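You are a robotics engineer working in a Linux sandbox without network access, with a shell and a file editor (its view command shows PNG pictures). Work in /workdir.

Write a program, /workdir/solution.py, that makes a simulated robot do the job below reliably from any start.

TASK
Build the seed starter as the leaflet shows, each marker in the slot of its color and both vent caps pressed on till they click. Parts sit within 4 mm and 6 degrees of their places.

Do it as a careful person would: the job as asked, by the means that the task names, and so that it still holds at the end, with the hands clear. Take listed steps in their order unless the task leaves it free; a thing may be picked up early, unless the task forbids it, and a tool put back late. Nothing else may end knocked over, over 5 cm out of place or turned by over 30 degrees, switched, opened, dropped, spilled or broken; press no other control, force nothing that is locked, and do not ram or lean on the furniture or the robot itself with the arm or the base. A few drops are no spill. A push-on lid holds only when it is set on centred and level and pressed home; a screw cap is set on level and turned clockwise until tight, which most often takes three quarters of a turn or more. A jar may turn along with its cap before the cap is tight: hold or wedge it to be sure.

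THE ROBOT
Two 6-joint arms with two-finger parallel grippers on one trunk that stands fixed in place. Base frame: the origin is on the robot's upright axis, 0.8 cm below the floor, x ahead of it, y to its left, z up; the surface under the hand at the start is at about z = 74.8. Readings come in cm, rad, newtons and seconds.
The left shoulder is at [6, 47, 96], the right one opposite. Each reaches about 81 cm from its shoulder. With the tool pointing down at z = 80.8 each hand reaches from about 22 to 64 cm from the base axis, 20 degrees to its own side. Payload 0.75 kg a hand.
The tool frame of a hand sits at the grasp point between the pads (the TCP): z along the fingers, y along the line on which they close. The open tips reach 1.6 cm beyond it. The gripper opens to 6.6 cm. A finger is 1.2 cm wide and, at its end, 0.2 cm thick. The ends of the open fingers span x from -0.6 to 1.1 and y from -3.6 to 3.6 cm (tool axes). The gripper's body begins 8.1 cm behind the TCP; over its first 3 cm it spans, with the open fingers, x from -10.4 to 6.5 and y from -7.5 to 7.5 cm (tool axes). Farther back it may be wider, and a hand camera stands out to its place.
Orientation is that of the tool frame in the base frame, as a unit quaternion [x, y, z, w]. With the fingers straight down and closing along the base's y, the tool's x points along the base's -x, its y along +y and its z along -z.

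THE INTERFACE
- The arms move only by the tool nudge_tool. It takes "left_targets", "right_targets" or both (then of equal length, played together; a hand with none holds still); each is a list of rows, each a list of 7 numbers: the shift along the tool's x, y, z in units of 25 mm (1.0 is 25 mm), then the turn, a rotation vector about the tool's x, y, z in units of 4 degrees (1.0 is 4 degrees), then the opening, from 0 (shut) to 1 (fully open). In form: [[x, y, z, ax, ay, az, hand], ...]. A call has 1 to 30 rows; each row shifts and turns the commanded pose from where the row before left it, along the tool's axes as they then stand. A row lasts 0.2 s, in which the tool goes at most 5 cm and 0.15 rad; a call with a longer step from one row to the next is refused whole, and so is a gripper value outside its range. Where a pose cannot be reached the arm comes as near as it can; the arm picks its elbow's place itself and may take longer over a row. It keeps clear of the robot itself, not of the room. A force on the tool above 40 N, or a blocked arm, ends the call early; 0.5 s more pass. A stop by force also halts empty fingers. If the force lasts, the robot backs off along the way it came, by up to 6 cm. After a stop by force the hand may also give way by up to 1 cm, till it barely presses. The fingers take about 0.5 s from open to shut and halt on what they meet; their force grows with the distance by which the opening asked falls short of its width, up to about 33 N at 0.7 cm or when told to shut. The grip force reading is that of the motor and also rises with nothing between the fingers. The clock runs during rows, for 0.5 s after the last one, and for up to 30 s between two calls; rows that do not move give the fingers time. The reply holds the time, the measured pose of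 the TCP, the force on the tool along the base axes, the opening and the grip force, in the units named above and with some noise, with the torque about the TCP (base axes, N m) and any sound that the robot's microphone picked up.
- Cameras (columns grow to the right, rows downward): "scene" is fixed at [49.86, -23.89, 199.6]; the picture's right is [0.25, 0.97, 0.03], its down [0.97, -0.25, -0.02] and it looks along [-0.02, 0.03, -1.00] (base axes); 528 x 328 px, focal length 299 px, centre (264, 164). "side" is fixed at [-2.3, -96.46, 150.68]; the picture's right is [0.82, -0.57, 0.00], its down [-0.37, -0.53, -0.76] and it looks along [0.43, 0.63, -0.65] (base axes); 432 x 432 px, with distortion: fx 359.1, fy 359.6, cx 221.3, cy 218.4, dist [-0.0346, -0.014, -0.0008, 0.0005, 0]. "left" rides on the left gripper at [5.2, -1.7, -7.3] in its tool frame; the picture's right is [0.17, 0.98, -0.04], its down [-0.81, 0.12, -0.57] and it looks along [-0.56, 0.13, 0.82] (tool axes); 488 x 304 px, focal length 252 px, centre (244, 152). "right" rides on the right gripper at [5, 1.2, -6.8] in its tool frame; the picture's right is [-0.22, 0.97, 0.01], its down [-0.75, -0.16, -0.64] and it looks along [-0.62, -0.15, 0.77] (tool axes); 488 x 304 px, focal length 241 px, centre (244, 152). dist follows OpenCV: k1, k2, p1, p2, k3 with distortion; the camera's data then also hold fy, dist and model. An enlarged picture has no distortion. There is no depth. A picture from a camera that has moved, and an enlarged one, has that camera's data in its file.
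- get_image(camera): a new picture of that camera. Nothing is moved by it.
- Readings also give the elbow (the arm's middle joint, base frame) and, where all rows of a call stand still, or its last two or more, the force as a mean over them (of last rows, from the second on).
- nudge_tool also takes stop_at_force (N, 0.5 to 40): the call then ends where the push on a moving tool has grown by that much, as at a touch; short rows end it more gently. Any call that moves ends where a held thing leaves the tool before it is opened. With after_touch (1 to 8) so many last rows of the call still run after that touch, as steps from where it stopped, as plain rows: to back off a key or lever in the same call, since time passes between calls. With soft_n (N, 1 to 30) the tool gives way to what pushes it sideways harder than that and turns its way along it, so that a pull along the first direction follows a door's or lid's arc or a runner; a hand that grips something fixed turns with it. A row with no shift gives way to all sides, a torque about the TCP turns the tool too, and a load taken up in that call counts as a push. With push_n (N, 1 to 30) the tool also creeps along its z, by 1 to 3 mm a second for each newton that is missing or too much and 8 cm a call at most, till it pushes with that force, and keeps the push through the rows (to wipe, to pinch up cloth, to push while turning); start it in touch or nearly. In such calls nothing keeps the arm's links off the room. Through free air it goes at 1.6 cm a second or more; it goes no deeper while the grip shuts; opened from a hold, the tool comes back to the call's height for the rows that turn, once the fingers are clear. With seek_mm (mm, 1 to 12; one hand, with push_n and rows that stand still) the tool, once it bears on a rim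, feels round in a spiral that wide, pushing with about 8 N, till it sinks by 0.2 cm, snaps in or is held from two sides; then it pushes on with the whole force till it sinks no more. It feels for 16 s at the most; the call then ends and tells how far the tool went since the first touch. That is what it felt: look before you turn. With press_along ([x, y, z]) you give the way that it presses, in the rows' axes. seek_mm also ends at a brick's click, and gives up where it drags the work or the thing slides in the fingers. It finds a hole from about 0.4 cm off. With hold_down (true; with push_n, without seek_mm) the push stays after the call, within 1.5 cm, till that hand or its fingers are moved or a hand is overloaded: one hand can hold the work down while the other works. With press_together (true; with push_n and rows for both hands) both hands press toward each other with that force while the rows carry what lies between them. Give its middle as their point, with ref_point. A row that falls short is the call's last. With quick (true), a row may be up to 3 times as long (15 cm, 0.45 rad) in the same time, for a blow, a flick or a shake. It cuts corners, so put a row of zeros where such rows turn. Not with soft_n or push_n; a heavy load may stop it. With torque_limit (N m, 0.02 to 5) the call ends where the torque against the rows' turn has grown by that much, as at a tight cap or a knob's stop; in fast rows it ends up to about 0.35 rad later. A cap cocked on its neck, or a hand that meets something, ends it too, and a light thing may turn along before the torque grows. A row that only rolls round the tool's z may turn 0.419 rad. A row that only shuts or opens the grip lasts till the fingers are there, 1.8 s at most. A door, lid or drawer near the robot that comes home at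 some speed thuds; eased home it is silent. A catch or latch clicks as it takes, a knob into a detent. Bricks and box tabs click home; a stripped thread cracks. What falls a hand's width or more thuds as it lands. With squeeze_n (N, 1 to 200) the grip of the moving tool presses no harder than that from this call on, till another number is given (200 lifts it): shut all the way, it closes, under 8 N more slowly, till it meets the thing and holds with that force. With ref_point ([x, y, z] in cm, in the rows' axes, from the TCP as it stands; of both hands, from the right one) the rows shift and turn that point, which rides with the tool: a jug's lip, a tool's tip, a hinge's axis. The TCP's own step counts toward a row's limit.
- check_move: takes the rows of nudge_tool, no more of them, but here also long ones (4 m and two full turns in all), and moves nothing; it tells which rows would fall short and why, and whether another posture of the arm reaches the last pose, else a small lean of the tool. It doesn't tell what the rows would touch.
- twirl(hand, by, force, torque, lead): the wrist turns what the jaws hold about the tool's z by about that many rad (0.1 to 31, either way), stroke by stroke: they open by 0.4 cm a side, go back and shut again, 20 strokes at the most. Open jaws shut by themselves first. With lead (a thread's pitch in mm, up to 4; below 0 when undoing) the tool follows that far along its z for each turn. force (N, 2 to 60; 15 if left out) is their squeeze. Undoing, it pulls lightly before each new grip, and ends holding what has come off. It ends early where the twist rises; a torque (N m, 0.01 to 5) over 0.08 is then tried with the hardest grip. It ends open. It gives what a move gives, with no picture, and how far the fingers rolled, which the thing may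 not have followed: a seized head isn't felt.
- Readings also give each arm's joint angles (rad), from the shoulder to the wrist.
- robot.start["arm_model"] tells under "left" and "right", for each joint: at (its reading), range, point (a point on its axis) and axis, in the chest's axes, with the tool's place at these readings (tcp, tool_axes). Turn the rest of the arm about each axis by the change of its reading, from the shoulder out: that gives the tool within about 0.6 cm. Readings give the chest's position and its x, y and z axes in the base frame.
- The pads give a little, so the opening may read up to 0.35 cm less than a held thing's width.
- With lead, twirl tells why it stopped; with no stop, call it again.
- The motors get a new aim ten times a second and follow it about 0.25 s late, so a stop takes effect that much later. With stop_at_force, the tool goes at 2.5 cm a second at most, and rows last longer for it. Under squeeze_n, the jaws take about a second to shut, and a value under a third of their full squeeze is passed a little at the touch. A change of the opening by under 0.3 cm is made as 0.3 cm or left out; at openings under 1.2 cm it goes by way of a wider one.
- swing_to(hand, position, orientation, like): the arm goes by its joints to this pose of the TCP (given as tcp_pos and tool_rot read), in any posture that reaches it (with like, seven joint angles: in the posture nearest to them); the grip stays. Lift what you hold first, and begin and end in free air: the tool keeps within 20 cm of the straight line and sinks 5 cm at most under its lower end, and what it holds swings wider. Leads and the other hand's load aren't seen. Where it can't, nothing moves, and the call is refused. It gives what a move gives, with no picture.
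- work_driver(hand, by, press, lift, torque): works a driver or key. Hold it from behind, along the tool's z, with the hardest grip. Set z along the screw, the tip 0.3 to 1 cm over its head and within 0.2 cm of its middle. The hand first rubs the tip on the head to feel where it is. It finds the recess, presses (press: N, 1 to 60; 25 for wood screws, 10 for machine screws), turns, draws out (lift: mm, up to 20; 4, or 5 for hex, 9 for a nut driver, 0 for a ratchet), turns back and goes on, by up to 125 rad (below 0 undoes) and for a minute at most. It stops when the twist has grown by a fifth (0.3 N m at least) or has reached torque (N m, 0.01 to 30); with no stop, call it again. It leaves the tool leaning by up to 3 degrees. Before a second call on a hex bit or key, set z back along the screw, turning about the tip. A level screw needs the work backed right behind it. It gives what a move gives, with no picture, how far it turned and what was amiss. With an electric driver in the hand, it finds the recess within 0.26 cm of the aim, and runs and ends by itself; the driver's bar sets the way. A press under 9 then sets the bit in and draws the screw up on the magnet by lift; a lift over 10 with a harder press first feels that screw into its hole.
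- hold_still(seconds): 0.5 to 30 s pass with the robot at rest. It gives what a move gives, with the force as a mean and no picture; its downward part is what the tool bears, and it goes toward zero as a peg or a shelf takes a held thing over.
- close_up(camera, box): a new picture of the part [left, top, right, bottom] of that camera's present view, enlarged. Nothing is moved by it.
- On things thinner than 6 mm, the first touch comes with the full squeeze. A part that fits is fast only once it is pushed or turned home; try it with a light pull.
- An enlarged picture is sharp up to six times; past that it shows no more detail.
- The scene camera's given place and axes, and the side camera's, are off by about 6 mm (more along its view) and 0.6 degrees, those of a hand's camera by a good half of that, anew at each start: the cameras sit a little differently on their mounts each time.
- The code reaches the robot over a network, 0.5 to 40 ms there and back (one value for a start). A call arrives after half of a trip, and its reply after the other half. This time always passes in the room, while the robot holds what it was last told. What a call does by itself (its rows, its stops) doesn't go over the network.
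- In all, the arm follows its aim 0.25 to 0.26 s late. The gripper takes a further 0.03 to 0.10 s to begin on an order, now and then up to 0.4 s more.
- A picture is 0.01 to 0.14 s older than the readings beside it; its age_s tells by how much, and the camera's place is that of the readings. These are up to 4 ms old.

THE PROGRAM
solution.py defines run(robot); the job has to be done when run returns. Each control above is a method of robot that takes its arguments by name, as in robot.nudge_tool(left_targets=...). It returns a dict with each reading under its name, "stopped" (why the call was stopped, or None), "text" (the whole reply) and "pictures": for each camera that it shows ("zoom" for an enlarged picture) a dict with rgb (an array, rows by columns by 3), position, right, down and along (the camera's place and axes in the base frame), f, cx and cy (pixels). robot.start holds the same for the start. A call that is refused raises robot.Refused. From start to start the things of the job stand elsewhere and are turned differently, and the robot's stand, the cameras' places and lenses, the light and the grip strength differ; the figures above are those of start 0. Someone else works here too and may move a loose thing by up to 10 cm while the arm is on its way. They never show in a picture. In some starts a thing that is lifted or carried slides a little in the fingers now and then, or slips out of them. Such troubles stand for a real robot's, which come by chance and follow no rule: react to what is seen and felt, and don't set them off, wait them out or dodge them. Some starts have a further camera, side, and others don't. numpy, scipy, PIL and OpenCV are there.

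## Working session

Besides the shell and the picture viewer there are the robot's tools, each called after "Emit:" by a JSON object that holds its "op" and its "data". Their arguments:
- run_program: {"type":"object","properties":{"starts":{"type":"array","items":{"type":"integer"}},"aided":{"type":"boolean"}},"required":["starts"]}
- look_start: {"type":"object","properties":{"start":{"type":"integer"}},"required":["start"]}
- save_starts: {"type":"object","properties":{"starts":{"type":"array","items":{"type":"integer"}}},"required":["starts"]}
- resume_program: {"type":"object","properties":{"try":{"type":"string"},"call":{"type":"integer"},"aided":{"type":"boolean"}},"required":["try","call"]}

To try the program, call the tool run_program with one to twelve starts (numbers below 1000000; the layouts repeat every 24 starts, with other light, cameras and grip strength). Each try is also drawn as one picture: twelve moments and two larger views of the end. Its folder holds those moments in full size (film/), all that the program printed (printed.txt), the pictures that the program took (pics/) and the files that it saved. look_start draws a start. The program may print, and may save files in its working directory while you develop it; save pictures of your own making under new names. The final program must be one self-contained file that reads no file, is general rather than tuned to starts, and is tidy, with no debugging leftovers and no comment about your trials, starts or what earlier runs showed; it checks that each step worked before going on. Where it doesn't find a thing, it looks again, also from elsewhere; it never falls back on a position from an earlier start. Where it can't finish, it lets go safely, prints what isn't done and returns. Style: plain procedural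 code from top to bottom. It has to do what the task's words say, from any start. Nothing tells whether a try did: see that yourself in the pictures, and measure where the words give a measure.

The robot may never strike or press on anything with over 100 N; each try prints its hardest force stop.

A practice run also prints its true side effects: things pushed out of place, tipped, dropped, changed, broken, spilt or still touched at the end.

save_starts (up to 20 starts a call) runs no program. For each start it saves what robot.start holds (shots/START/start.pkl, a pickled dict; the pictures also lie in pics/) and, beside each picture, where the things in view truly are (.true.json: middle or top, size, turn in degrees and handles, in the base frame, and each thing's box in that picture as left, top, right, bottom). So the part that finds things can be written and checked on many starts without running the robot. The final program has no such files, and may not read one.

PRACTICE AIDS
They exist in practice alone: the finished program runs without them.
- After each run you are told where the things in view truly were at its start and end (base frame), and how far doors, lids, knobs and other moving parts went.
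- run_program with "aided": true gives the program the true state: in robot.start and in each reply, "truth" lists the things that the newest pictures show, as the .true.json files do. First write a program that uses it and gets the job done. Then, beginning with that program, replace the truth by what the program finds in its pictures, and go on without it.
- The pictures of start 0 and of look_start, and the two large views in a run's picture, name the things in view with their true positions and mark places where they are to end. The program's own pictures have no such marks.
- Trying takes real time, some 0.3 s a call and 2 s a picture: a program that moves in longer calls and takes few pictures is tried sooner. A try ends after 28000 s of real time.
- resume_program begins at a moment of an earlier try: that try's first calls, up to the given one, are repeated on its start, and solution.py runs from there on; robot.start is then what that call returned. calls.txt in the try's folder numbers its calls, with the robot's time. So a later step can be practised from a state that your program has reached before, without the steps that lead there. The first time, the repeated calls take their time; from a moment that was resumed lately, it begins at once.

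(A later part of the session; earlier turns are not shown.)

```bash
cd /workdir && sed -n 1,330p src/i_job.py
```

```text
# ---------------------------------------------------------------- taking and setting parts

SQUEEZE = {"pot": 20}
# How far above its seat a part may come to rest and still be in, how often it is tried in one grip, and the offsets of one try after another.
GAPS = {"leg": 0.4, "deck": 0.35, "pot": 2.6, "marker": 0.7, "dome": 0.22, "cap": 0.4}
TRIES = {"leg": 11, "deck": 11, "pot": 9, "marker": 17, "dome": 6, "cap": 11}
SCATTER = 0.1 * np.array([(0, 0), (0, 0), (1, 0), (-1, 0), (0, 0.8), (0, -0.8), (0, 0), (2, 0), (-2, 0), (1, 0.8), (-1, -0.8),
                          (-1, 0.8), (1, -0.8), (3, 0), (-3, 0), (0, 1.6), (0, -1.6)])
STIFFNESS = np.array([43, 280, 227, 10, 80, 10]) * 100.0


def spot(world, arm, thing, radius):
    """Measure a loose thing with the hand's camera. Tells whether it is there."""
    T, kind = thing["pose"], thing["kind"]
    round_one = kind in AMOUNTS and tilt_of(T) < 0.2
    rise, tilt = (radius, radius / 10) if thing.get("fallen") else (0.3 if kind in LARGE else 0.12, 0.006)
    slack = (radius, radius, rise, tilt, tilt, 0.002 if round_one else 0.08)
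    picture, shape = look(world, arm)[0], shape_of(world, thing)
    if kind == "marker" and not is_lying(thing):
        found = locate_marker(picture, showing(world, thing), T, *((1.5, 1.5) if radius > 1 else (0, 0.75)))
    else:
        turns = np.linspace(-0.04, 0.04, 5) * radius if kind in LARGE else (0.0,)
        found = locate_best(picture, shiny(shape) if radius < 1 else shape, T, slack, (radius / 3, radius), turns=turns,
                            pivot=pose(carry(T, (kind in ("pot", "marker")) * 4 * UP)))
    if found["share"] > 0.45:
        thing["pose"] = found["pose"]
    return found["share"] > 0.45


def discard(world, thing):
    world["vacant"].append(thing["pose"])
    forget(world, thing)


def examine(world, thing):
    """Have a hand look at a small fallen thing from the side, since its height and slant hardly show from above."""
    middle = middle_of(world, thing)
    views = np.array([hand_pose(middle[:3, 3], yaw, lean) @ pose((-1.5, 0, -8)) for yaw in np.arange(0, 6.2, 0.26) for lean in (0.2, 0.5)])
    views[:, 2, 3] += (1 - headroom(height_maps(world)[2], views, np.vstack([HAND_BODY, finger_points(FULL_OPENING)]))).clip(0)
    costs = np.array([strain(arm, views).clip(0, 5) + shortfall(arm, views) + abs(views[:, :3, 0] @ middle[:3, 2]) for arm in world["arms"]])
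    arm, found = world["arms"][costs.min(1).argmin()], {"share": 0}
    arm["opening"] = FULL_OPENING
    if travel(world, arm, views[costs.min(0).argmin()]):
        picture, ray = look(world, arm)[0], (world["scene"]["place"] - middle)[:3, 3]
        starts = [pose(ray / ray[2] * rise) @ middle @ swivel(pitch, 0) for rise in np.arange(-4, 1.6, 0.5)
                  for pitch in ((-0.4, -0.2, 0, 0.2, 0.4) if thing["kind"] == "marker" else (0,)) if middle[2, 3] + rise > world["table"] - 0.2]
        found = max((locate([picture], shape_of(world, thing), T @ inv(middle) @ thing["pose"], (0.25, 0.25, 0.3, 0.1, 0.1, 0.05), 0.5, pivot=pose(T[:3, 3]))
                     for T in starts), key=merit)
        _say('EXAMINE', _name(thing), found["share"], found["count"], carry(found["pose"], 2.8 * UP), tilt_of(found["pose"]))
    if found["share"] < 0.5:
        discard(world, thing)
        return
    thing["pose"] = found["pose"]
    keep_above_table(world, thing)
    world["things"] = [other for other in world["things"] if other is thing or other.get("colour", "") != thing.get("colour")]
    world["racked"] = [colour for colour in world["racked"] if colour != thing.get("colour")]


def holding(arm, give=0.6):
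    return arm["width"] > max(arm["gauge"] - give, 0.25 * arm["gauge"])


def has_slid(arm):
    """Whether the load has moved in the fingers since it was measured, which shows in their opening."""
    return bool(arm["load"]) and abs(arm["width"] - arm["width seen"]) > 0.015


def clicked(arm):
    return arm["sounds"][-1:] not in ([], ["pop"])


def inspect_load(world, arm, pictures, sunk=False):
    """Measure how the load sits in the fingers; from then on it hides what lies behind it in these pictures."""
    tool, shape = tool_at(arm), shiny((showing if sunk else shape_of)(world, arm["load"]))
    pinch, slack = tool @ pose(PINCH), np.array([0.08, 0.025, 0.06, 0.012, 0.05, 0.012])
    found = locate(pictures, shape, tool @ arm["hold"], slack, pivot=pinch)
    if arm["load"]["kind"] != "marker":
        slid = locate(pictures, shape, tool @ arm["hold"], 5 * slack, 1.2, np.arange(-0.4, 0.41, 0.05), 1, pinch)
        gain = 1.15 if arm["load"]["kind"] == "pot" else 1.4
        found = slid if slid["share"] > 0.65 and slid["count"] * slid["share"] > gain * found["count"] * found["share"] else found
    elif not sunk:
        swung = [locate(pictures, shape, pinch @ swivel(turn, 1) @ pose(-PINCH) @ arm["hold"], slack, pivot=pinch) for turn in np.arange(-0.56, 0.6, 0.08)]
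        found = max([found] + [other for other in swung if merit(other) > 1.05 * merit(found) + 2], key=merit)
    if found["share"] > 0.4:
        arm["hold"] = inv(tool) @ found["pose"]
    arm["width seen"] = arm["width"]
    for picture in pictures:
        hide(picture, shape, tool @ arm["hold"])


def relax(arm):
    """Let the motors aim at where the joints are, so that the hand presses on nothing."""
    arm["direction"] = 0
    send(arm, [arm["q"] + lead(arm, arm["q"], 0)] * 2)


def press(arm, force):
    """Aim the motors so far beyond where the joints are that the pinch bears down with this force."""
    nudged = carry_all(forward(arm, arm["q"] + 1e-3 * np.eye(6)), PINCH[None])[:, 0]
    give = -force * (nudged - carry(forward(arm, arm["q"]), PINCH))[:, 2] / 1e-3 / STIFFNESS
    aim = arm["q"] + lead(arm, arm["q"], np.clip(give / 0.004, -1, 1)) + give
    return send(arm, [*np.linspace(arm["aim"], aim, 7)[1:], aim])


def let_go(world, arm):
    """Open the jaws and back off; the load is noted where it was held. Jaws that are hemmed in are eased upward first."""
    thing, width = arm["load"], jaw_width(arm)
    relax(arm)
    if thing:
        thing["pose"], arm["load"] = tool_at(arm) @ arm["hold"], None
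        world["things"].append(thing)
    for _ in range(3):
        set_grip(arm, width + 1.2)
        if arm["width"] > arm["opening"] - 0.3:
            break
        set_grip(arm, arm["width"])
        glide(arm, raised(tool_at(arm), 1))
    glide(arm, tool_at(arm) @ HOVER)
    return thing


def side_views(world, arm, tool, asides):
    """Tool poses beside this one, from which the camera sees what is between the jaws from the side."""
    heights, points = height_maps(world)[1], hand_points(world, arm)
    views = [tool @ pose((0, aside, -abs(aside) / 3)) for aside in asides]
    views = [raised(view, max(0, 0.8 - headroom(heights, view, points))) for view in views]
    return [view for view in views if np.isfinite(strain(arm, view))] or [tool]


def pick(world, plan):
    arm, thing, grip = plan["arm"], plan["thing"], plan["grip"]
    arm["opening"] = min(plan["width"] + 1.8, FULL_OPENING)
    asides = (4, -4, 2, -2) if thing["kind"] == "marker" and not is_lying(thing) else ()
    if not travel(world, arm, side_views(world, arm, thing["pose"] @ grip @ HOVER, asides)[0]):
        return False
    for distance, radius in ((1.8, 2.0), (0.0, 0.5)):
        if not spot(world, arm, thing, radius):
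            world["vacant"].append(thing["pose"])
            if not (built_on(world, thing) or thing.get("fallen")):
                forget(world, thing)
            return False
        if asides and distance:
            glide(arm, thing["pose"] @ grip @ HOVER)
        settle(arm, thing["pose"] @ grip @ pose(-distance * UP), 0.2 + distance / 10)
    if thing["kind"] == "marker" and is_lying(thing):
        press(arm, 4)
    set_grip(arm, 0.0, SQUEEZE.get(thing["kind"], 200))
    arm["gauge"] = plan["width"]
    if not holding(arm) or arm["width"] > arm["gauge"] + 0.3:
        let_go(world, arm)
        return False
    hold = inv(tool_at(arm)) @ thing["pose"]
    arm.update(load=thing, sounds=[], hold=pose(-carry(hold @ grip, PINCH) * [0, 1, 0]) @ hold)
    forget(world, thing)
    thing["fallen"] = False
    world["racked"] = [colour for colour in world["racked"] if colour != thing.get("colour")]
    return True


def best_turn(world, arm, T, lift):
    """Among the poses that are like T for the load, the one to which this arm can best bring it as it is held."""
    options = T @ symmetries(arm["load"]["kind"])
    poses = options @ inv(arm["hold"])
    cost = hand_cost(arm, height_maps(world), poses, arm["gauge"] + 0.8, lift).clip(0, 20) + 20 * shortfall(arm, poses)
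    return options[(cost + size(turn_of(inv(tool_at(arm)) @ poses)) / 10).argmin()]


def set_down(world, arm, T):
    """Stand the load on the table."""
    T = best_turn(world, arm, T, 3)
    if not (travel(world, arm, raised(T, 1.5) @ inv(arm["hold"])) and holding(arm, np.inf)):
        return False
    inspect_load(world, arm, look(world, arm))
    settle(arm, raised(T, 1) @ inv(arm["hold"]), 0.3)
    shift(arm, -(gap_to(arm, T) + 0.25) * UP)
    _say('   set', gap_to(arm, T), arm["force"].round())
    let_go(world, arm)["pose"] = T
    return True


def mouth_shape(world, thing):
    makers = {"leg": socket_shape, "pot": hole_shape, "cap": ring_shape}
    shape = slot_shape(thing["colour"]) if thing["kind"] == "marker" else makers[thing["kind"]]()
    return moved(shape, flat(0, 0, -SEATS[thing["kind"]][2] * world["scale"]), world["scale"])


def spot_host(world, picture, host, seat):
    """Measure with a hand's camera the part that has this seat. Gives its level pose as that arm sees it, or None."""
    T = pose_of(host)
    hide_built(world, picture, host)
    found = locate_best(picture, with_pots(world, host), T, (1, 1, 0.2, 0.008, 0.008, 0.03), (0, 0.6, 1.5), pivot=T @ pose(seat[:3, 3]))
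    return flat(*carry(found["pose"], seat[:3, 3]), yaw_of(found["pose"])) @ pose(-seat[:3, 3]) if found["share"] > 0.4 else None


def seat_from_hand(world, arm, host, seat, sunk=False):
    """Measure a small load and its seat with the hand's camera. Gives the seat's pose as this arm sees it, or None."""
    thing = arm["load"]
    wide, near = look(world, arm, carry(pose_of(host) @ seat, (SEATS[thing["kind"]][3] + 0.8) * UP))
    unscreened = dict(near, screens=[])
    inspect_load(world, arm, [wide, near], sunk)
    T = spot_host(world, wide, host, seat)
    if T is None:
        return None
    put(host, raised(T, (pose_of(host) - T)[2, 3]))
    hide_built(world, near, host)
    mouth = mouth_shape(world, thing)
    found = locate([near], mouth, T @ seat, (0.1, 0.1, 0.04, 0.001, 0.001, 0.003))
    target = found["pose"] if found["share"] > 0.5 else T @ seat
    gaping = sunk and thing["kind"] == "marker" and locate([unscreened], mouth[-1:], target, [0.001] * 6)["share"] > 0.6
    return None if gaping else target


def scout(world, plan):
    """A large part will hide its seat from the hand that holds it, so that hand has a look at the seat beforehand."""
    arm, host = plan["arm"], host_for(world, plan["thing"]["kind"])
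    views = raised(plan["place"] @ symmetries(plan["thing"]["kind"]) @ plan["grip"], 2) @ HOVER
    view = views[strain(arm, views).argmin()]
    view = next((T for T in (view @ pose((4, 0, -5)), view @ pose((2, 0, -2))) if np.isfinite(strain(arm, T))), view)
    T = spot_host(world, look(world, arm)[0], host, np.eye(4)) if travel(world, arm, view) else None
    arm["offset"] = np.eye(4) if T is None else T @ inv(pose_of(host))


def seat_from_above(world, arm, host, seat):
    """Measure a large load, and make sure from above that its seat has stayed. Gives the seat's pose as this arm sees it, or None."""
    inspect_load(world, arm, look(world, arm))
    held, before = tool_at(arm) @ arm["hold"], pose_of(host)
    picture = look_down(world, arm, before[:3, 3])
    hide(picture, [dict(part, corners=part["corners"] * 1.04) for part in shape_of(world, arm["load"])], held)
    if not recheck(world, picture, host):
        return None
    if apart(before, pose_of(host)) < (0.8 if host["kind"] == "deck" else 0.4):
        put(host, before)
    return arm["offset"] @ pose_of(host) @ seat


def unveiled(picture):
    """A picture with the contrast of what lies under the dome restored."""
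    return dict(picture, screens=list(picture["screens"]), tones={tone: 4 * likeness(picture, tone) for tone in ("clay", "dark", *COLOURS)})


def seat_through_dome(world, arm, host, seat):
    """Measure the held dome and, through it, the rims of the pots. Gives the seat's pose as this arm sees it."""
    picture = look(world, arm)[0]
    veiled = unveiled(picture)
    inspect_load(world, arm, [picture])
    hide(veiled, [part for part in shape_of(world, arm["load"]) if part["tone"] == "green"], tool_at(arm) @ arm["hold"])
    found = locate_best(veiled, pot_rims(world, host), arm["offset"] @ pose_of(host), (0.4, 0.4, 0.05, 0.002, 0.002, 0.002), (0, 0.7))
    if found["share"] > 0.25:
        arm["offset"] = found["pose"] @ inv(pose_of(host))
    return arm["offset"] @ pose_of(host) @ seat


def gap_to(arm, target):
    return (tool_at(arm) @ arm["hold"] - target)[2, 3]


def feel_in(arm, force):
    """Push down and feel around until the load sinks into its seat."""
    send(arm, [arm["aim"]] * 3, push_n=force, seek_mm=3, press_along=(-tool_at(arm)[2, :3]).tolist())


def miss_of(arm, target):
    return twist(inv(target) @ tool_at(arm) @ arm["hold"])


def home_in(world, arm, foot, mouth, tolerance):
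    """Bring the foot, a pose in the tool's frame, a little way through the mouth.

    The hand comes down again and again along one slanting way, on which no joint turns back, till it stops right over the mouth.
    """
    goal = mouth @ inv(foot)
    reach = carry(goal, -arm["links"][2] * UP) - arm["shoulder"]
    outward = unit(reach * [1, 1, 0])
    sinking = outward * max(0, reach[2]) / size(reach[:2]) - UP
    way, drift = sinking + (outward + np.cross(UP, outward)) / 3, sinking + 0.12 * outward
    if not step_over(world, arm, pose(-1.3 * sinking) @ goal):
        return False
    for attempt, height in enumerate([0.8] + [0.35] * 11):
        start, *path = (angles_for(arm, pose(-height * drift - back * way) @ goal) for back in (0, 0.5, 1, 1, 0.67, 0.33, 0))
        if has_slid(arm) or not follow(arm, path, start=start):
            return False
        left = (tool_at(arm) @ foot - mouth)[:3, 3]
        if size(left + left[2] * drift) < tolerance + 0.005 * attempt and 0.1 < left[2] < 0.6:
            done = shift(arm, (left[2] + 0.55) * sinking)
            _say('   pecks', attempt + 1, 'bite', twist(inv(mouth) @ tool_at(arm) @ foot)[:3], arm["force"].round())
            return done
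        if attempt > 1 and size(left) > 1.2:
            break
    _say('   NOT HOMED', attempt, left)
    return False


def lower_into(world, arm, target):
    """Set the load into its seat; if it lands on the rim, feel for the way in. Tells whether it is down."""
    kind = arm["load"]["kind"]
    depth = SEATS[kind][3] * world["scale"]
    if kind == "dome":
        over = home_in(world, arm, arm["hold"], raised(target, MARKER_HEIGHT * world["scale"] + 0.4), 0.12)
    else:
        over = step_over(world, arm, raised(target, APPROACH[kind]) @ inv(arm["hold"]))
    if not (over and home_in(world, arm, arm["hold"], raised(target, depth), 0.15 if kind == "pot" else 0.055)):
        return False
    if kind == "pot":
        depth -= 0.4
        glide(arm, raised(target, depth - 1.1) @ inv(arm["hold"]), stride=0.7, touching=True)
        _say('   deeper', miss_of(arm, target)[:3], arm["force"].round())
    if gap_to(arm, target) < depth - 0.25:
        glide(arm, raised(target, DROP.get(kind, 0) - 0.4) @ inv(arm["hold"]), stride=0.7, touching=True)
        _say('   down', miss_of(arm, target)[:3], arm["force"].round())
    for attempt in range(0 if kind in ("pot", "marker") else 3):
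        level = gap_to(arm, target)
        if holding(arm) and not clicked(arm) and level > GAPS[kind]:
            feel_in(arm, 10)
            _say('   felt', miss_of(arm, target), arm["force"].round())
            if gap_to(arm, target) > level - 0.15:
                break
    return clicked(arm) or gap_to(arm, target) < GAPS[kind]


def drop_into(world, arm, host, seat, target):
    """Lower the dome round the markers without touching anything, and let it fall the last bit, so that the deck is not jolted."""
    if not home_in(world, arm, arm["hold"], raised(target, MARKER_HEIGHT * world["scale"] + 1.2), 0.12):
        return False
    for height in (5.5, 4.5, 3.5, 2.5, 1.8, 1.3):
        ease(arm, angles_for(arm, raised(target, height) @ inv(arm["hold"])) - arm["q"], 4)
        if height in (4.5, 1.3):
            target = seat_through_dome(world, arm, host, seat)
    _say('   lean stage', (miss_of(arm, target) * [1, 1, 1, 8.5, 12, 12]), arm["width"])
    set_grip(arm, 0.0, 3)
    target = seat_through_dome(world, arm, host, seat)
```

```bash
cd /workdir && sed -n 330,600p src/i_job.py
```

```text
    target = seat_through_dome(world, arm, host, seat)
    _say('   lean weak', (miss_of(arm, target) * [1, 1, 1, 8.5, 12, 12]), arm["width"], _G['L'].log[-2]['r'][arm['side'] + '_finger_force'])
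    for step in range(7):
        for attempt in range(8):
            miss = miss_of(arm, target)
            if size(miss[[0, 1, 5]] * [1, 1, 10]) < 0.09 + 0.005 * attempt or miss[2] < 0.7:
                break
            sway(arm, arm["hold"][:3, 3], -0.7 * target[:3, :2] @ miss[:2], -0.7 * miss[5])
        before = arm["hold"]
        shift(arm, -0.22 * UP, stride=0.1)
        target = seat_through_dome(world, arm, host, seat)
        _say('   lean step', attempt, (miss_of(arm, target) * [1, 1, 1, 8.5, 12, 12]), 8.5 * twist(inv(before) @ arm["hold"])[3])
        if gap_to(arm, target) < 0.15:
            break
    set_grip(arm, arm["gauge"] + 1.2)
    _say('   lean dropped')
    return True


def lookout(world, arm, host, seat):
    """A tool pose near the seat at which the load leaves the seat, or the part that has it, in view."""
    thing, target = arm["load"], pose_of(host) @ seat
    goal = raised(target, APPROACH[thing["kind"]]) @ inv(arm["hold"])
    x, y = np.mgrid[-7:7.1, -7:7.1:0.5].reshape(2, -1)
    offsets = carry(swivel(yaw_of(target)), np.c_[x, y, 0 * x])
    options = flat(*offsets.T) @ goal
    cost = strain(arm, options).clip(0, 4) / 4 + shortfall(arm, options) + 0.5 * failed_near(arm, options, 1.5)
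    if thing["kind"] in LARGE:
        cost += size(offsets - 7 * unit((arm["shoulder"] - goal[:3, 3]) * [1, 1, 0])) / 10 - size(offsets).clip(0, 7) / 5
    else:
        view = dict(arm["view"], screens=[])
        hide(view, finger_shape(arm["gauge"], 7.5) + moved(shape_of(world, thing), arm["hold"]), np.eye(4))
        pixels = project(view, carry_all(inv(options) @ target, np.vstack([part["corners"][::3] for part in mouth_shape(world, thing)])))
        shown = np.all([within(view, pixels, 15)] + [outside(screen, pixels) > 6 for screen in view["screens"]], axis=0)
        cost += 0.08 * size(offsets) - shown.mean(1) - 0.05 * (thing["kind"] == "marker") * np.sign(seat[1, 3]) * offsets @ pose_of(host)[:3, 1]
    goal = options[cost.argmin()]
    return raised(goal, max(0, 0.8 - headroom(height_maps(world)[1], goal, hand_points(world, arm))))


def line_up(world, arm, host, seat):
    """Hold the load near its seat and measure both. Gives the seat's pose as this arm sees it, or None."""
    target, measure = None, seat_from_above if arm["load"]["kind"] in LARGE else seat_from_hand
    for _ in range(3):
        before = pose_of(host) @ seat @ inv(arm["hold"])
        if not (holding(arm) and step_over(world, arm, lookout(world, arm, host, seat))):
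            return None
        target = measure(world, arm, host, seat)
        if target is None:
            arm["failures"].append(tool_at(arm))
            recheck(world, look_down(world, arm, pose_of(host)[:3, 3]), host, 12)
        elif apart(before, target @ inv(arm["hold"])) < 1:
            break
    if target is not None and arm["load"]["kind"] == "dome":
        near = all(step_over(world, arm, raised(target, height) @ inv(arm["hold"])) for height in (APPROACH["dome"], APPROACH["dome"] - 1.2))
        target = seat_through_dome(world, arm, host, seat) if near else None
    return target


def fits(kind, miss):
    """Whether a part at this pose, relative to its seat, is down in it."""
    edge = 10 * tilt_of(miss) if kind in LARGE else 0
    return (size(carry(miss, SEATS[kind][3] * UP)[:2]) < (0.5 if kind in ("marker", "cap") else 0.9)
            and miss[2, 3] + edge < (0.42 if kind in LARGE else 0.7) and tilt_of(miss) < 0.2)


def is_seated(world, arm, host, seat, target):
    """Before letting go, make sure by sight that the load is down in its seat, or for a pot, that it will drop into it."""
    kind = arm["load"]["kind"]
    if kind in ("deck", "pot"):
        inspect_load(world, arm, look(world, arm), sunk=True)
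    elif kind == "dome":
        target = seat_through_dome(world, arm, host, seat)
    elif kind == "marker":
        target = seat_from_hand(world, arm, host, seat, sunk=True)
    else:
        return True
    _say('   seated', target is not None and miss_of(arm, target))
    return target is not None and fits(kind, inv(raised(target, 2 * DROP.get(kind, 0))) @ tool_at(arm) @ arm["hold"])


def gapes(world, picture, thing, T):
    """Whether the seat at T shows the edges that this part would hide if it were in."""
    mouth = mouth_shape(world, thing)
    T = locate([picture], mouth, T, (0.1, 0.1, 0.04, 0.001, 0.001, 0.003))["pose"]
    _, pixels, normals, pieces = trace(picture, mouth, T, 2)
    behind = np.any([outside(silhouette(picture, T, part["corners"]), pixels) < -2 for part in showing(world, thing)], axis=0)
    if behind.sum() < 3:
        return True
    gaps, falls = find_edges(picture, mouth, pixels[behind], normals[behind], pieces[behind], 2)
    return np.mean((falls > SHARP_EDGE) & (abs(gaps) < 1.5)) > 0.55


def confirm(world, arm, thing, host, seat):
    """Measure a part that the hand has let go, if need be from more sides. Tells whether it is in this seat.

    Legs and caps may hardly show against what is behind them; then it is enough that their seat is covered.
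    """
    kind, shape, slack = thing["kind"], shiny(showing(world, thing)), (0.3, 0.3, 0.3, 0.04, 0.04, 0.04)
    for view in side_views(world, arm, tool_at(arm), (5, -5, -2.5, 2.5) if kind == "marker" else (0, 3.5, -3.5)):
        if apart(view, tool_at(arm)) > 1 and not glide(arm, view):
            continue
        picture = look(world, arm)[0]
        unscreened = dict(picture, screens=list(picture["screens"]))
        found = max((locate_best(picture, shape, thing["pose"] @ swivel(turn, 0), slack, (0, 0.7, 1.5, 3) if kind in LARGE else (0, 0.7))
                     for turn in ((0, -0.08, 0.08) if kind == "marker" else (0,))), key=merit)
        hide(picture, shape, found["pose"])
        T = arm["offset"] @ pose_of(host) if kind in LARGE else spot_host(world, picture, host, seat)
        if T is not None:
            miss = inv(T @ seat) @ found["pose"]
            _say('   confirm', found["share"], miss[:3, 3], tilt_of(miss))
            seen = found["share"] > 0.52 and fits(kind, miss)
            if not gapes(world, unscreened, thing, T @ seat) if kind in ("leg", "cap") else seen:
                thing["pose"] = found["pose"] if seen else raised(T @ seat, 0.2)
                return True
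    return False


def press_home(world, arm, cap, host, seat):
    """Press a cap with the shut fingertips. Tells whether it has clicked and has not popped off again."""
    opening, lookout_pose = arm["opening"], tool_at(arm)
    for _ in range(3):
        tip = np.array([0.3 - np.clip(5 * lookout_pose[2, 0], -0.5, 0.5), 0, 1.6])
        top = pose(carry(cap["pose"], 1.37 * world["scale"] * UP))
        set_grip(arm, 0.0)
        if home_in(world, arm, pose(tip, -turn_of(lookout_pose)), top, 0.1):
            for force in (8, 13, 18, 23, 28, 32):
                if (force > 8 and clicked(arm)) or not press(arm, force) or carry(tool_at(arm), tip)[2] < top[2, 3] - 1.1:
                    break
                _say('   pressed', carry(tool_at(arm), tip) - top[:3, 3], arm["force"].round())
        relax(arm)
        glide(arm, raised(tool_at(arm), 1.5))
        arm["opening"] = opening
        glide(arm, lookout_pose)
        if not confirm(world, arm, cap, host, seat) or clicked(arm):
            break
    return clicked(arm)


def note_fall(world, thing):
    thing["fallen"] = True
    world["dropped"].add(thing["kind"])


def place(world, arm, number):
    """Build the load into the seat with this number. Tells whether that worked."""
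    thing, kind = arm["load"], arm["load"]["kind"]
    host, hold, misses = host_for(world, kind), arm["hold"], 0
    for x, y in SCATTER[:TRIES[kind]]:
        frame = raised(pose_of(host), DROP.get(kind, 0))
        seat = inv(frame) @ best_turn(world, arm, frame @ seat_poses(world, kind)[number], APPROACH[kind])
        target = line_up(world, arm, host, seat)
        if target is None:
            misses += 1
            if misses > 2 or not (holding(arm) and find_stack(world, overview(world))):
                return False
            continue
        dropped = thing.pop("gently", False) and drop_into(world, arm, host, seat, target)
        if dropped or (lower_into(world, arm, target @ flat(x, y, 0)) and is_seated(world, arm, host, seat, target)) or not holding(arm):
            let_go(world, arm)
            if dropped or kind in DROP:
                thing["pose"] = target
            done = (confirm(world, arm, thing, host, seat) or clicked(arm)) and (kind != "cap" or press_home(world, arm, thing, host, seat))
            if not done:
                note_fall(world, thing)
            elif suits(thing, number):
                thing.update(host=host, seat=seat, number=number)
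            return done
        arm["failures"].append(target @ inv(arm["hold"]))
        met_marker = kind == "dome" and 1.5 < gap_to(arm, target) < MARKER_HEIGHT
        relax(arm)
        glide(arm, raised(tool_at(arm), max(0, APPROACH[kind] - gap_to(arm, target))), stride=0.9)
        inspect_load(world, arm, look(world, arm))
        if met_marker or (kind in ("pot", *LARGE) and apart(hold, arm["hold"]) > 2.5):
            break
    return False


def put_back(world, arm):
    """Stand whatever the hand still holds on the nearest free spot."""
    if arm["load"] and holding(arm, np.inf):
        maps = height_maps(world)
        spots = free_spots(world, arm["load"], maps)
        poses = spots[:, None] @ symmetries(arm["load"]["kind"]) @ inv(arm["hold"])
        cost = hand_cost(arm, maps, poses, arm["gauge"] + 1.8, 3).min(1).clip(0, 20) + size((spots - tool_at(arm))[:, :2, 3]) / 30
        if len(spots) and set_down(world, arm, spots[cost.argmin()]):
            return
        if holding(arm, np.inf):
            send(arm, [angles_for(arm, raised(tool_at(arm), world["table"] + 2 - tool_at(arm)[2, 3]))], stop_at_force=12)
    if arm["load"]:
        note_fall(world, let_go(world, arm))


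def slide(world, arm, way):
    """Draw the load over the table, and on by as much as the soft arm has fallen short."""
    done = follow(arm, paced(arm, np.array([tool_at(arm), *(raised(way[1:], 0.25) @ inv(arm["hold"]))]), 0.9), touching=True)
    if done:
        shift(arm, ((way[-1] - tool_at(arm) @ arm["hold"])[:3, 3] * [1, 1, 0]).clip(-1.2, 1.2))
    _say('   slid', twist(inv(way[-1]) @ tool_at(arm) @ arm["hold"]), arm["force"].round())
    glide(arm, raised(tool_at(arm), -0.3), touching=True)
    thing = let_go(world, arm)
    thing["pose"] = flat(*thing["pose"][:2, 3], world["table"], yaw_of(thing["pose"]))
    survey(world, overview(world))
    return done


def carry_out(world, plan):
    arm = plan["arm"]
    if plan["thing"]["kind"] in LARGE and "number" in plan:
        scout(world, plan)
    if not pick(world, plan):
        arm["failures"].append(plan["thing"]["pose"] @ plan["grip"])
        return False
    if "way" in plan:
        return slide(world, arm, plan["way"])
    T = plan["thing"]["pose"]
    if plan.get("wiggle"):
        host = host_for(world, "dome"); seat = plan["thing"]["seat"]; arm["offset"] = T @ inv(pose_of(host) @ seat); t0 = tool_at(arm)
        for x, y in ((0, 0), (1, 1), (-1, -1), (1, -1), (-1, 1), (0, 0)):
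            if x: glide(arm, T @ flat(0.8 * x, 0.8 * y, 0.15) @ inv(T) @ t0, touching=True)
            _say('   lean wig', x, y, miss_of(arm, seat_through_dome(world, arm, host, seat)) * [1, 1, 1, 8.5, 12, 12])
        glide(arm, raised(t0, 0.3), touching=True)
    done = glide(arm, pose(2.6 * (T[:3, 2] if tilt_of(T) < 1.2 else UP)) @ tool_at(arm), stride=0.9)
    if done:
        inspect_load(world, arm, look(world, arm))
        done = place(world, arm, plan["number"]) if "number" in plan else set_down(world, arm, plan["place"])
    if not done:
        put_back(world, arm)
    return done


def fill_seats(world, kind):
    """Build in parts of a kind until all are in or something goes wrong."""
    sited = kind not in ("leg", "deck")
    for _ in range(24):
        plan = None if sited else plan_site(world)
        sited = not plan
        plan = plan or plan_next(world, kind)
        if not (plan and carry_out(world, plan) and open_seats(world, kind)):
            return


def due(world):
    """The kinds of parts that are still to be built in, in their order."""
    return [kind for kind in SEATS if open_seats(world, kind)]


def build(world):
    """Work through the leaflet. Before each step and after each mishap, look everything over anew."""
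    rounds = dict.fromkeys(SEATS, 0)
    while due(world) and rounds[due(world)[0]] < 10:
        survey(world, overview(world))
        for thing in loose(world, "marker", *AMOUNTS):
            if thing.get("fallen") and thing["kind"] not in due(world)[1:] and (thing["kind"] != "marker" or is_lying(thing)):
                examine(world, thing)
        kind = due(world)[0]
        rounds[kind] += 1
        if rounds[kind] % 3 == 0:
            look_around(world, kind if all_of(world, "reservoir") else "reservoir")
        if world["stack seen"] and all_of(world, SEATS[kind][0]):
            fill_seats(world, kind)
```

```bash
cd /workdir && cat src/b_shapes.py src/c_vision.py
```

```text
# ---------------------------------------------------------------- the parts, as convex pieces

# A tone is a colour to compare with, and how much lightness counts in that. For the tone "any", every edge counts.
TONES = {
    "pale": ((190, 215, 255), 0.0), "white": ((255, 255, 255), 1.0), "dark": ((0, 0, 0), 1.0),
    "bright": ((900, 850, 600), 1.0), "green": ((0, 110, 45), 0.0), "clay": ((200, 55, 25), 0.2),
    "red": ((200, 0, 5), 0.0), "yellow": ((225, 210, 0), 0.0), "lime": ((30, 190, 15), 0.0),
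    "orange": ((250, 110, 0), 0.0), "pink": ((255, 180, 245), 1.0), "blue": ((20, 90, 240), 0.0),
}
COLOURS = ("red", "yellow", "lime", "orange", "pink", "blue")
SOCKETS = [(x, y) for x in (-10.78, 10.78) for y in (-3.6, 3.6)]
HOLES = [(x, y) for y in (3.6, -3.6) for x in (-6.8, 0.0, 6.8)]
SLOTS = [(x, y) for y in (7.18, -7.18) for x in (-6.8, 0.0, 6.8)]
MARKER_HEIGHT = 5.6
RINGS = [(-7.5, 0.0), (7.5, 0.0)]
RACK_PITCH, RACK_FLOOR = 4.2, 0.8


def piece(corners, tone, rank=1, facing=None, through=0):
    """A piece hides edges of no higher rank (rank 0 hides none); with facing, only seen from that side.

    With through, the piece is one mouth of a hole and shows only inside the piece that many places on.
    """
    return {"corners": np.asarray(corners, float), "tone": tone, "rank": rank, "facing": facing, "through": through}


def moved(shape, T, scale=1.0):
    return [dict(part, corners=carry(T, part["corners"] * scale),
                 facing=None if part["facing"] is None else T[:3, :3] @ part["facing"]) for part in shape]


def shiny(shape):
    """Seen from near by, pale parts mirror their surroundings, so that only their outline tells."""
    return [dict(part, tone="any") if part["tone"] == "pale" else part for part in shape if part["tone"] != "white"]


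def above(shape, level):
    return [dict(part, corners=np.maximum(part["corners"], [-np.inf, -np.inf, level])) for part in shape]


def lathe(*profile):
    angles = np.linspace(0, 2 * np.pi, 36, endpoint=False)
    return np.array([(r * np.cos(a), r * np.sin(a), z) for r, z in profile for a in angles])


def block(half_x, half_y, heights, x=0.0, y=0.0, rounding=0.0):
    corners = []
    for sx, sy, z in itertools.product((1, -1), (1, -1), heights):
        for a in np.linspace(0, np.pi / 2, 4 if rounding else 1):
            corners.append((x + sx * (half_x - rounding + rounding * np.cos(a)), y + sy * (half_y - rounding + rounding * np.sin(a)), z))
        corners += [(x + sx * u, y + sy * half_y, z) for u in np.arange(1.2, half_x - 1.5, 2.4)]
        corners += [(x + sx * half_x, y + sy * v, z) for v in np.arange(1.2, half_y - 1.5, 2.4)]
    return np.array(corners)


def finger_shape(width, length=5.6):
    tip = np.array([(x, width / 2 + y, 1.6) for x in (-0.2, 0.82) for y in (0.045, 0.22)])
    taper = np.array([(x, y, -1) for x in (-0.4, 0.17) for y in (0.119, 0.53)])
    return [piece(np.vstack([tip, tip + length * taper]) * [1, side, 1], "dark") for side in (1, -1)]


def socket_shape():
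    return [piece(lathe((1.15, 1.74)), "bright"), piece(lathe((0.76, 1.65)), "dark", 2)]


def hole_shape():
    return [piece(lathe((2.37, 0.0)), "any", 0, through=1), piece(lathe((2.37, 0.5)), "any", 0, through=-1)]


def slot_shape(colour):
    return [piece(block(2.21, 0.61, [0.5]), colour), piece(block(0.96, 0.5, [0.5, 1.68], rounding=0.08), colour),
            piece(block(0.655, 0.2, [1.68]), "dark", 2)]


def ring_shape():
    return [piece(lathe((1.1, 7.25), (1.1, 8.05)), "green"),
            piece(lathe((0.84, 7.25)), "pale", 2, through=1), piece(lathe((0.84, 8.05)), "pale", 2, through=-1)]


def spread(shapes, places):
    return [part for shape, (x, y) in zip(shapes, places) for part in moved(shape, flat(x, y, 0))]


def reservoir_shape():
    outline = np.vstack([block(12.7, 9.2, [0], rounding=1.0), block(13.02, 9.53, [2.45], rounding=1.3), block(12.85, 9.36, [2.8], rounding=1.15)])
    walls = [piece(block(0.1, 9.0, [1.0, 2.85], x=side * 12.4), None, 3, (side, 0, 0)) for side in (1, -1)]
    walls += [piece(block(12.5, 0.1, [1.0, 2.85], y=side * 8.9), None, 3, (0, side, 0)) for side in (1, -1)]
    return [piece(outline, "green", 0), piece(block(9.2, 7.0, [0.32]), "white", 0)] + walls + spread([socket_shape()] * 4, SOCKETS)


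def deck_shape():
    return ([piece(block(12.5, 9.0, [0, 1.1]), "dark", 0), piece(block(2.5, 0.4, [0.5, 2.6]), None, 3)]
            + spread([hole_shape()] * 6, HOLES) + spread(map(slot_shape, COLOURS), SLOTS))


def dome_shape(capped):
    handle = np.vstack([block(2.17, 0.75, [7.35, 9.3], rounding=0.3), block(1.97, 0.55, [7.25, 9.5], rounding=0.15)])
    vent = moved(cap_shape(), flat(0, 0, 7.25)) if capped else ring_shape()
    return [piece(handle, "green"), piece(block(12.0, 8.5, [0, 7.05], rounding=0.6), "pale", 0)] + spread([vent] * 2, RINGS)


def leg_shape():
    return [piece(lathe((0.65, 0), (0.7, 0.05), (0.7, 3.95), (0.65, 4.0)), "pale"), piece(lathe((0.42, 3.7), (0.42, 4.6), (0.15, 5.2)), "pale")]


def pot_shape():
    return [piece(lathe((1.84, 0), (2.28, 4.85)), "clay"), piece(lathe((2.5, 4.85), (2.5, 6.2)), "clay"),
            piece(lathe((2.33, 5.65)), "dark", 2, UP, 1), piece(lathe((2.33, 6.2)), "dark", 2, UP, -1)]


def marker_shape(colour):
    return [piece(block(0.6, 0.15, [0, 3.6]), colour), piece(block(1.5, 0.15, [3.4, MARKER_HEIGHT]), colour)]


def cap_shape():
    return [piece(lathe((1.55, 0), (1.55, 1.17), (1.35, 1.37)), "pale"), piece(lathe((1.48, 1.3)), "white", 2)]


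def shape_of(world, thing):
    makers = {"reservoir": reservoir_shape, "deck": deck_shape, "leg": leg_shape, "pot": pot_shape, "cap": cap_shape,
              "dome": lambda: dome_shape(world["capped"]), "marker": lambda: marker_shape(thing["colour"])}
    return moved(makers[thing["kind"]](), np.eye(4), world["scale"])


# The room that each part takes up, as convex lumps.
LUMPS = {
    "reservoir": [block(12.7, 9.2, [0, 0.3])] + [block(0.3, 9.4, [0, 2.8], x=x) for x in (-12.7, 12.7)]
    + [block(12.9, 0.3, [0, 2.8], y=y) for y in (-9.2, 9.2)] + [lathe((1.15, 0), (1.15, 1.74)) + (x, y, 0) for x, y in SOCKETS],
    "deck": [block(12.5, 9.0, [0, 0.5]), block(2.5, 0.4, [0, 2.6])] + [block(0.96, 0.5, [0, 1.68], x, y) for x, y in SLOTS],
    "dome": [block(12.0, 8.5, [0, 7.25]), block(2.2, 0.75, [7.25, 9.5])],
    "rack": [block(12.8, 2.2, [0, 0.8])] + [block(1.3, 0.7, [0, 2.3], x * RACK_PITCH) for x in np.arange(-2.5, 3)],
    "leg": [lathe((0.7, 0), (0.7, 4.0), (0.2, 5.2))[::6]],
    "pot": [lathe((1.85, 0), (2.5, 4.8), (2.5, 6.2))[::3]],
    "marker": [np.vstack([block(0.6, 0.15, [0]), block(1.5, 0.15, [3.4, 5.6])])],
    "cap": [lathe((1.55, 0), (1.55, 1.37))[::4]],
}
# The ways in which a small part can rest on a level top, about its middle.
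RESTS = {
    "leg": [np.eye(4), pose((-2.4, 0, 0.7), (0, np.pi / 2, 0))],
    "pot": [np.eye(4), pose((-3.3, 0, 1.83), (0, np.pi / 2 - 0.135, 0))],
    "marker": [pose((0, 2.8, 0.15), (np.pi / 2, 0, 0))],
    "cap": [np.eye(4)],
}


def sized(world, T):
    """A pose within a part, for the size that the parts have."""
    return flat(*T[:3, 3] * (world["scale"] - 1)) @ T


# ---------------------------------------------------------------- fitting shapes to pictures

SHARP_EDGE = 0.06


def make_picture(data):
    u, _, vt = np.linalg.svd(np.column_stack([data["right"], data["down"], data["along"]]))
    place = pose(data["position"])
    place[:3, :3] = u @ vt
    rgb = np.asarray(data["rgb"], np.float32)
    hue = colour_space(cv2.GaussianBlur(rgb, (0, 0), 0.7))
    return {"rgb": rgb, "hue": hue, "tones": {"any": hue}, "screens": [],
            "f": data["f"], "centre": np.array([data["cx"], data["cy"]]) - 0.5, "read": place, "place": place}


def colour_space(rgb):
    """Red against green, yellow against blue, and a little lightness, all in logarithms."""
    return np.log(np.asarray(rgb, np.float32) + 12) @ np.float32([[1, 0.4, 0.15], [-1, 0.4, 0.15], [0, -0.8, 0.15]])


def likeness(picture, tone):
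    if tone not in picture["tones"]:
        colour, weight = TONES[tone]
        gloom = (tone == "pale") * (2.0 - picture["hue"][..., 2]).clip(0)
        picture["tones"][tone] = -size((picture["hue"] - colour_space(colour)) * np.float32([1, 1, weight])) - gloom
    return picture["tones"][tone]


def project(picture, points):
    seen = carry(inv(picture["place"]), points)
    return picture["centre"] + picture["f"] * seen[..., :2] / np.maximum(seen[..., 2:], 0.3)


def ray_hit(picture, pixels, height):
    rays = np.insert((np.asarray(pixels, float) - picture["centre"]) / picture["f"], 2, 1, axis=-1) @ picture["place"][:3, :3].T
    return picture["place"][:3, 3] + rays * (height - picture["place"][2, 3]) / rays[..., 2:]


def sample(image, pixels):
    pixels = pixels.astype(np.float32)
    return cv2.remap(image, pixels[..., 0], pixels[..., 1], cv2.INTER_LINEAR, borderMode=cv2.BORDER_REPLICATE)


def within(picture, pixels, margin=3):
    return ((pixels > margin) & (pixels < np.array(picture["rgb"].shape[1::-1]) - 1 - margin)).all(-1)


def silhouette(picture, T, corners):
    """Outline of a convex piece: its corners in order, their pixels, and the outward normals of its sides."""
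    corners = corners[carry(inv(picture["place"]) @ T, corners)[:, 2] > 0.8]
    if len(corners) < 3:
        return None
    pixels = project(picture, carry(T, corners))
    order = cv2.convexHull(pixels.astype(np.float32), returnPoints=False)[:, 0]
    sides = np.roll(pixels[order], -1, 0) - pixels[order]
    return corners[order], pixels[order], unit(sides[:, ::-1] * [1, -1])


def outside(outline, pixels):
    return (pixels @ outline[2].T - (outline[1] * outline[2]).sum(1)).max(-1)


def hide(picture, shape, T):
    """Note that this shape stands in front of whatever else is sought in the picture."""
    picture["screens"] += filter(None, (silhouette(picture, T, part["corners"]) for part in shape))


def trace(picture, shape, T, spacing=5.0):
    """Points along the visible edges of a shape: place in the shape, pixel, outward normal, index of the piece."""
    eye = carry(inv(T), picture["place"][:3, 3])
    outlines = [silhouette(picture, T, part["corners"]) if part["facing"] is None or (eye - part["corners"][0]) @ part["facing"] > 0 else None
                for part in shape]
    found = [(np.zeros((0, 3)), np.zeros((0, 2)), np.zeros((0, 2)), np.zeros(0, int))]
    for index, (part, outline) in enumerate(zip(shape, outlines)):
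        if outline is None or part["tone"] is None:
            continue
        corners, pixels, normals = outline
        run = np.r_[0, np.cumsum(np.linalg.norm(np.roll(pixels, -1, 0) - pixels, axis=1))]
        count = int(np.clip(run[-1] / spacing, 10, 400))
        at = np.interp((np.arange(count) + 0.5) / count * run[-1], run, np.arange(len(run)))
        side = np.minimum(at.astype(int), len(corners) - 1)
        points = corners[side] + (np.roll(corners, -1, 0) - corners)[side] * (at - side)[:, None]
        pixels = project(picture, carry(T, points))
        keep = within(picture, pixels)
        if not keep.any():
            continue
        for other, cover in zip(shape, outlines):
            if other is not part and cover is not None and other["rank"] >= max(part["rank"], 1) and not other["through"]:
                keep &= outside(cover, pixels) > 0.7
        if part["through"] and outlines[index + part["through"]] is not None:
            keep &= outside(outlines[index + part["through"]], pixels) < 0.2
        for screen in picture["screens"]:
            keep &= outside(screen, pixels) > picture["f"] / 100
        found.append((points[keep], pixels[keep], normals[side][keep], np.full(keep.sum(), index)))
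    return [np.concatenate(column) for column in zip(*found)]


def find_edges(picture, shape, pixels, normals, pieces, reach):
    """How far out along each normal the piece's tone ends, and how sharply."""
    steps = np.arange(-reach - 2.5, reach + 2.6, 0.5)
    lines = pixels[:, None] + steps[:, None] * normals[:, None]
    tones = np.array([part["tone"] for part in shape])[pieces]
    fall = np.zeros((len(lines), len(steps) - 10), np.float32)
    for tone in set(tones):
        profile = sample(likeness(picture, tone), lines[tones == tone])
        drop = profile[:, 2:-8] - profile[:, 8:-2]
        fall[tones == tone] = size(drop) if tone == "any" else drop
    best = np.argmax(np.sqrt(np.maximum(fall, 0)) * np.exp(-0.4 * (steps[5:-5] / reach) ** 2), axis=1)
    rows, near = np.arange(len(best)), best[:, None] + np.arange(11)
    colours = sample(picture["rgb"], lines[rows[:, None], near])
    change = (np.diff(colours, axis=1) * unit(colours[:, 8] - colours[:, 2])[:, None]).sum(-1).clip(1e-3) ** 2
    return (change * (steps[near[:, :-1]] + 0.25)).sum(1) / change.sum(1), fall[rows, best]


def fit(pictures, shape, T, slack, reaches=(6, 3, 2), guess=None):
    """Pull a shape's edges onto the pictures. slack: how far it may be from guess, along and about its own axes."""
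    guess = T if guess is None else guess
    prior = np.diag(np.array(slack, float) ** -2)
    result = {"pose": T, "share": 0.0, "count": 0, "weight": np.zeros((6, 6)), "contrast": 0.0}
    for reach in reaches:
        slopes, gaps, widths, falls = [], [], [], []
        for picture in pictures:
            points, pixels, normals, pieces = trace(picture, shape, T)
            if len(points):
                view = inv(picture["place"]) @ T
                seen = carry(view, points)
                zoom = picture["f"] / seen[:, 2]
                gap, fall = find_edges(picture, shape, pixels, normals, pieces, round(reach * max(1, np.median(zoom) / 35)))
                push = np.c_[normals, -(normals * seen[:, :2]).sum(1) / seen[:, 2]] * zoom[:, None] @ view[:3, :3]
                slopes.append(np.c_[push, np.cross(points, push)])
                gaps.append(gap), widths.append(0.4 + 0.012 * zoom), falls.append(fall)
        if sum(map(len, gaps)) < 8:
            return dict(result, share=0.0, count=0, contrast=0.0)
        slopes, gaps, widths, falls = map(np.concatenate, (slopes, gaps, widths, falls))
        sharp = np.clip(falls / SHARP_EDGE - 0.5, 0, 1)
        step = np.zeros(6)
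        for loose in (reach, reach / 2, reach / 3, reach / 4):
            miss = (gaps - slopes @ step) / widths
            trust = sharp / (1 + (miss / max(1.0, loose)) ** 2) ** 1.5 / widths ** 2
            trust *= min(0.5, 40 / (sharp.sum() + 1))
            weight = slopes.T @ (slopes * trust[:, None])
            step = np.linalg.solve(weight + prior, slopes.T @ (trust * gaps) + prior @ twist(inv(T) @ guess))
        T = T @ pose(step[:3], step[3:])
        matched = (abs(miss) < 2) & (falls > SHARP_EDGE)
        result = {"pose": T, "share": matched.mean(), "count": matched.sum(), "weight": weight, "contrast": np.sqrt(falls[matched]).sum() / max(len(falls), 20)}
    return result


def search(picture, shape, T, radius, turns=(0.0,), axis=2):
    """Coarse search: slide the shape by up to radius across one of its axes and try some turns about that axis."""
    view = inv(picture["place"]) @ T
    points = trace(picture, shape, T, 12)[0]
    middle = points.mean(0) if len(points) else shape[0]["corners"].mean(0)
    zoom = picture["f"] / np.linalg.norm(carry(view, middle))
    count = int(np.clip(radius * zoom / 1.5, 2, 14))
    blur = max(1, round(0.6 * radius * zoom / count))
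    grid = np.mgrid[-count:count + 1, -count:count + 1].reshape(2, -1).T / count
    grid = grid[(grid ** 2).sum(1) < 1.1]
    shifts = np.insert(grid * radius, axis, 0, axis=1) @ T[:3, :3].T
    slopes = {}
    for tone in {part["tone"] for part in shape} - {None}:
        if (tone, blur) not in picture["tones"]:
            soft = np.atleast_3d(cv2.GaussianBlur(likeness(picture, tone), (0, 0), blur))
            slope = np.stack(np.gradient(soft, axis=(1, 0)), -1) * np.float32(-2.5 * blur)
            picture["tones"][tone, blur] = np.take_along_axis(slope, size(slope).argmax(-1)[..., None, None], 2)[:, :, 0] if tone == "any" else slope[:, :, 0]
        slopes[tone] = picture["tones"][tone, blur]
    best, best_score = T, 0.0
    for turn in turns:
        turned = T @ swivel(turn, axis)
        points, _, normals, pieces = trace(picture, shape, turned, 12)
        if len(points) < 6:
            continue
        pixels = project(picture, carry(turned, points)[:, None] + shifts)
        tones = np.array([part["tone"] for part in shape])[pieces]
        fall = np.zeros(pixels.shape[:2])
        for tone in set(tones):
            fall[tones == tone] = (sample(slopes[tone], pixels[tones == tone]) * normals[tones == tone, None]).sum(-1)
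        fall[tones == "any"] = abs(fall[tones == "any"])
        score = (fall / (abs(fall) + 0.15) * within(picture, pixels)).mean(0) * (1 - 0.15 * (grid ** 2).sum(1))
        if score.max() > best_score:
            best, best_score = pose(shifts[score.argmax()]) @ turned, score.max()
    return best


def locate(pictures, shape, T, slack, radius=0.0, turns=(0.0,), axis=2, pivot=None):
    """Find a shape near the pose T. Search and slack go by the axes of the pivot, which is T if left out."""
    pivot = T if pivot is None else pivot
    local = inv(pivot) @ T
    shape = moved(shape, local)
    start = search(pictures[0], shape, pivot, radius, turns, axis) if radius else pivot
    found = fit(pictures, shape, start, slack, guess=pivot)
    return dict(found, pose=found["pose"] @ local)


def merit(found):
    return found["count"] * (2 - 1 / max(found["share"], 0.1))


def locate_best(picture, shape, T, slack, radii, **options):
    """The best find from searches of several widths."""
    return max((locate([picture], shape, T, slack, radius, **options) for radius in radii), key=lambda found: found["count"] * found["share"])


def locate_marker(picture, shape, T, along, across):
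    """A standing marker shows faintly: go by how its colour differs from the background, and try many starts."""
    tone, rgb = shape[0]["tone"], cv2.GaussianBlur(picture["rgb"], (0, 0), 0.7)
    change = TONES[tone][0] - np.median(rgb[:len(rgb) // 3], axis=(0, 1))
    picture = dict(picture, tones={tone: rgb @ np.float32(unit(change - change.mean()) / 100)})
    starts = [T @ flat(x, y, 0) for x in np.arange(-along, along + 0.1, 0.5) for y in np.arange(-across, across + 0.1, 0.25)]
    finds = [fit([picture], shape, start, (0.1 + along / 3, across, 0.12, 0.06, 0.04, 0.06), guess=T) for start in starts]
    return max(finds, key=lambda found: found["contrast"] * (1 - size((found["pose"] - T)[:3, 3]) / 10))
```

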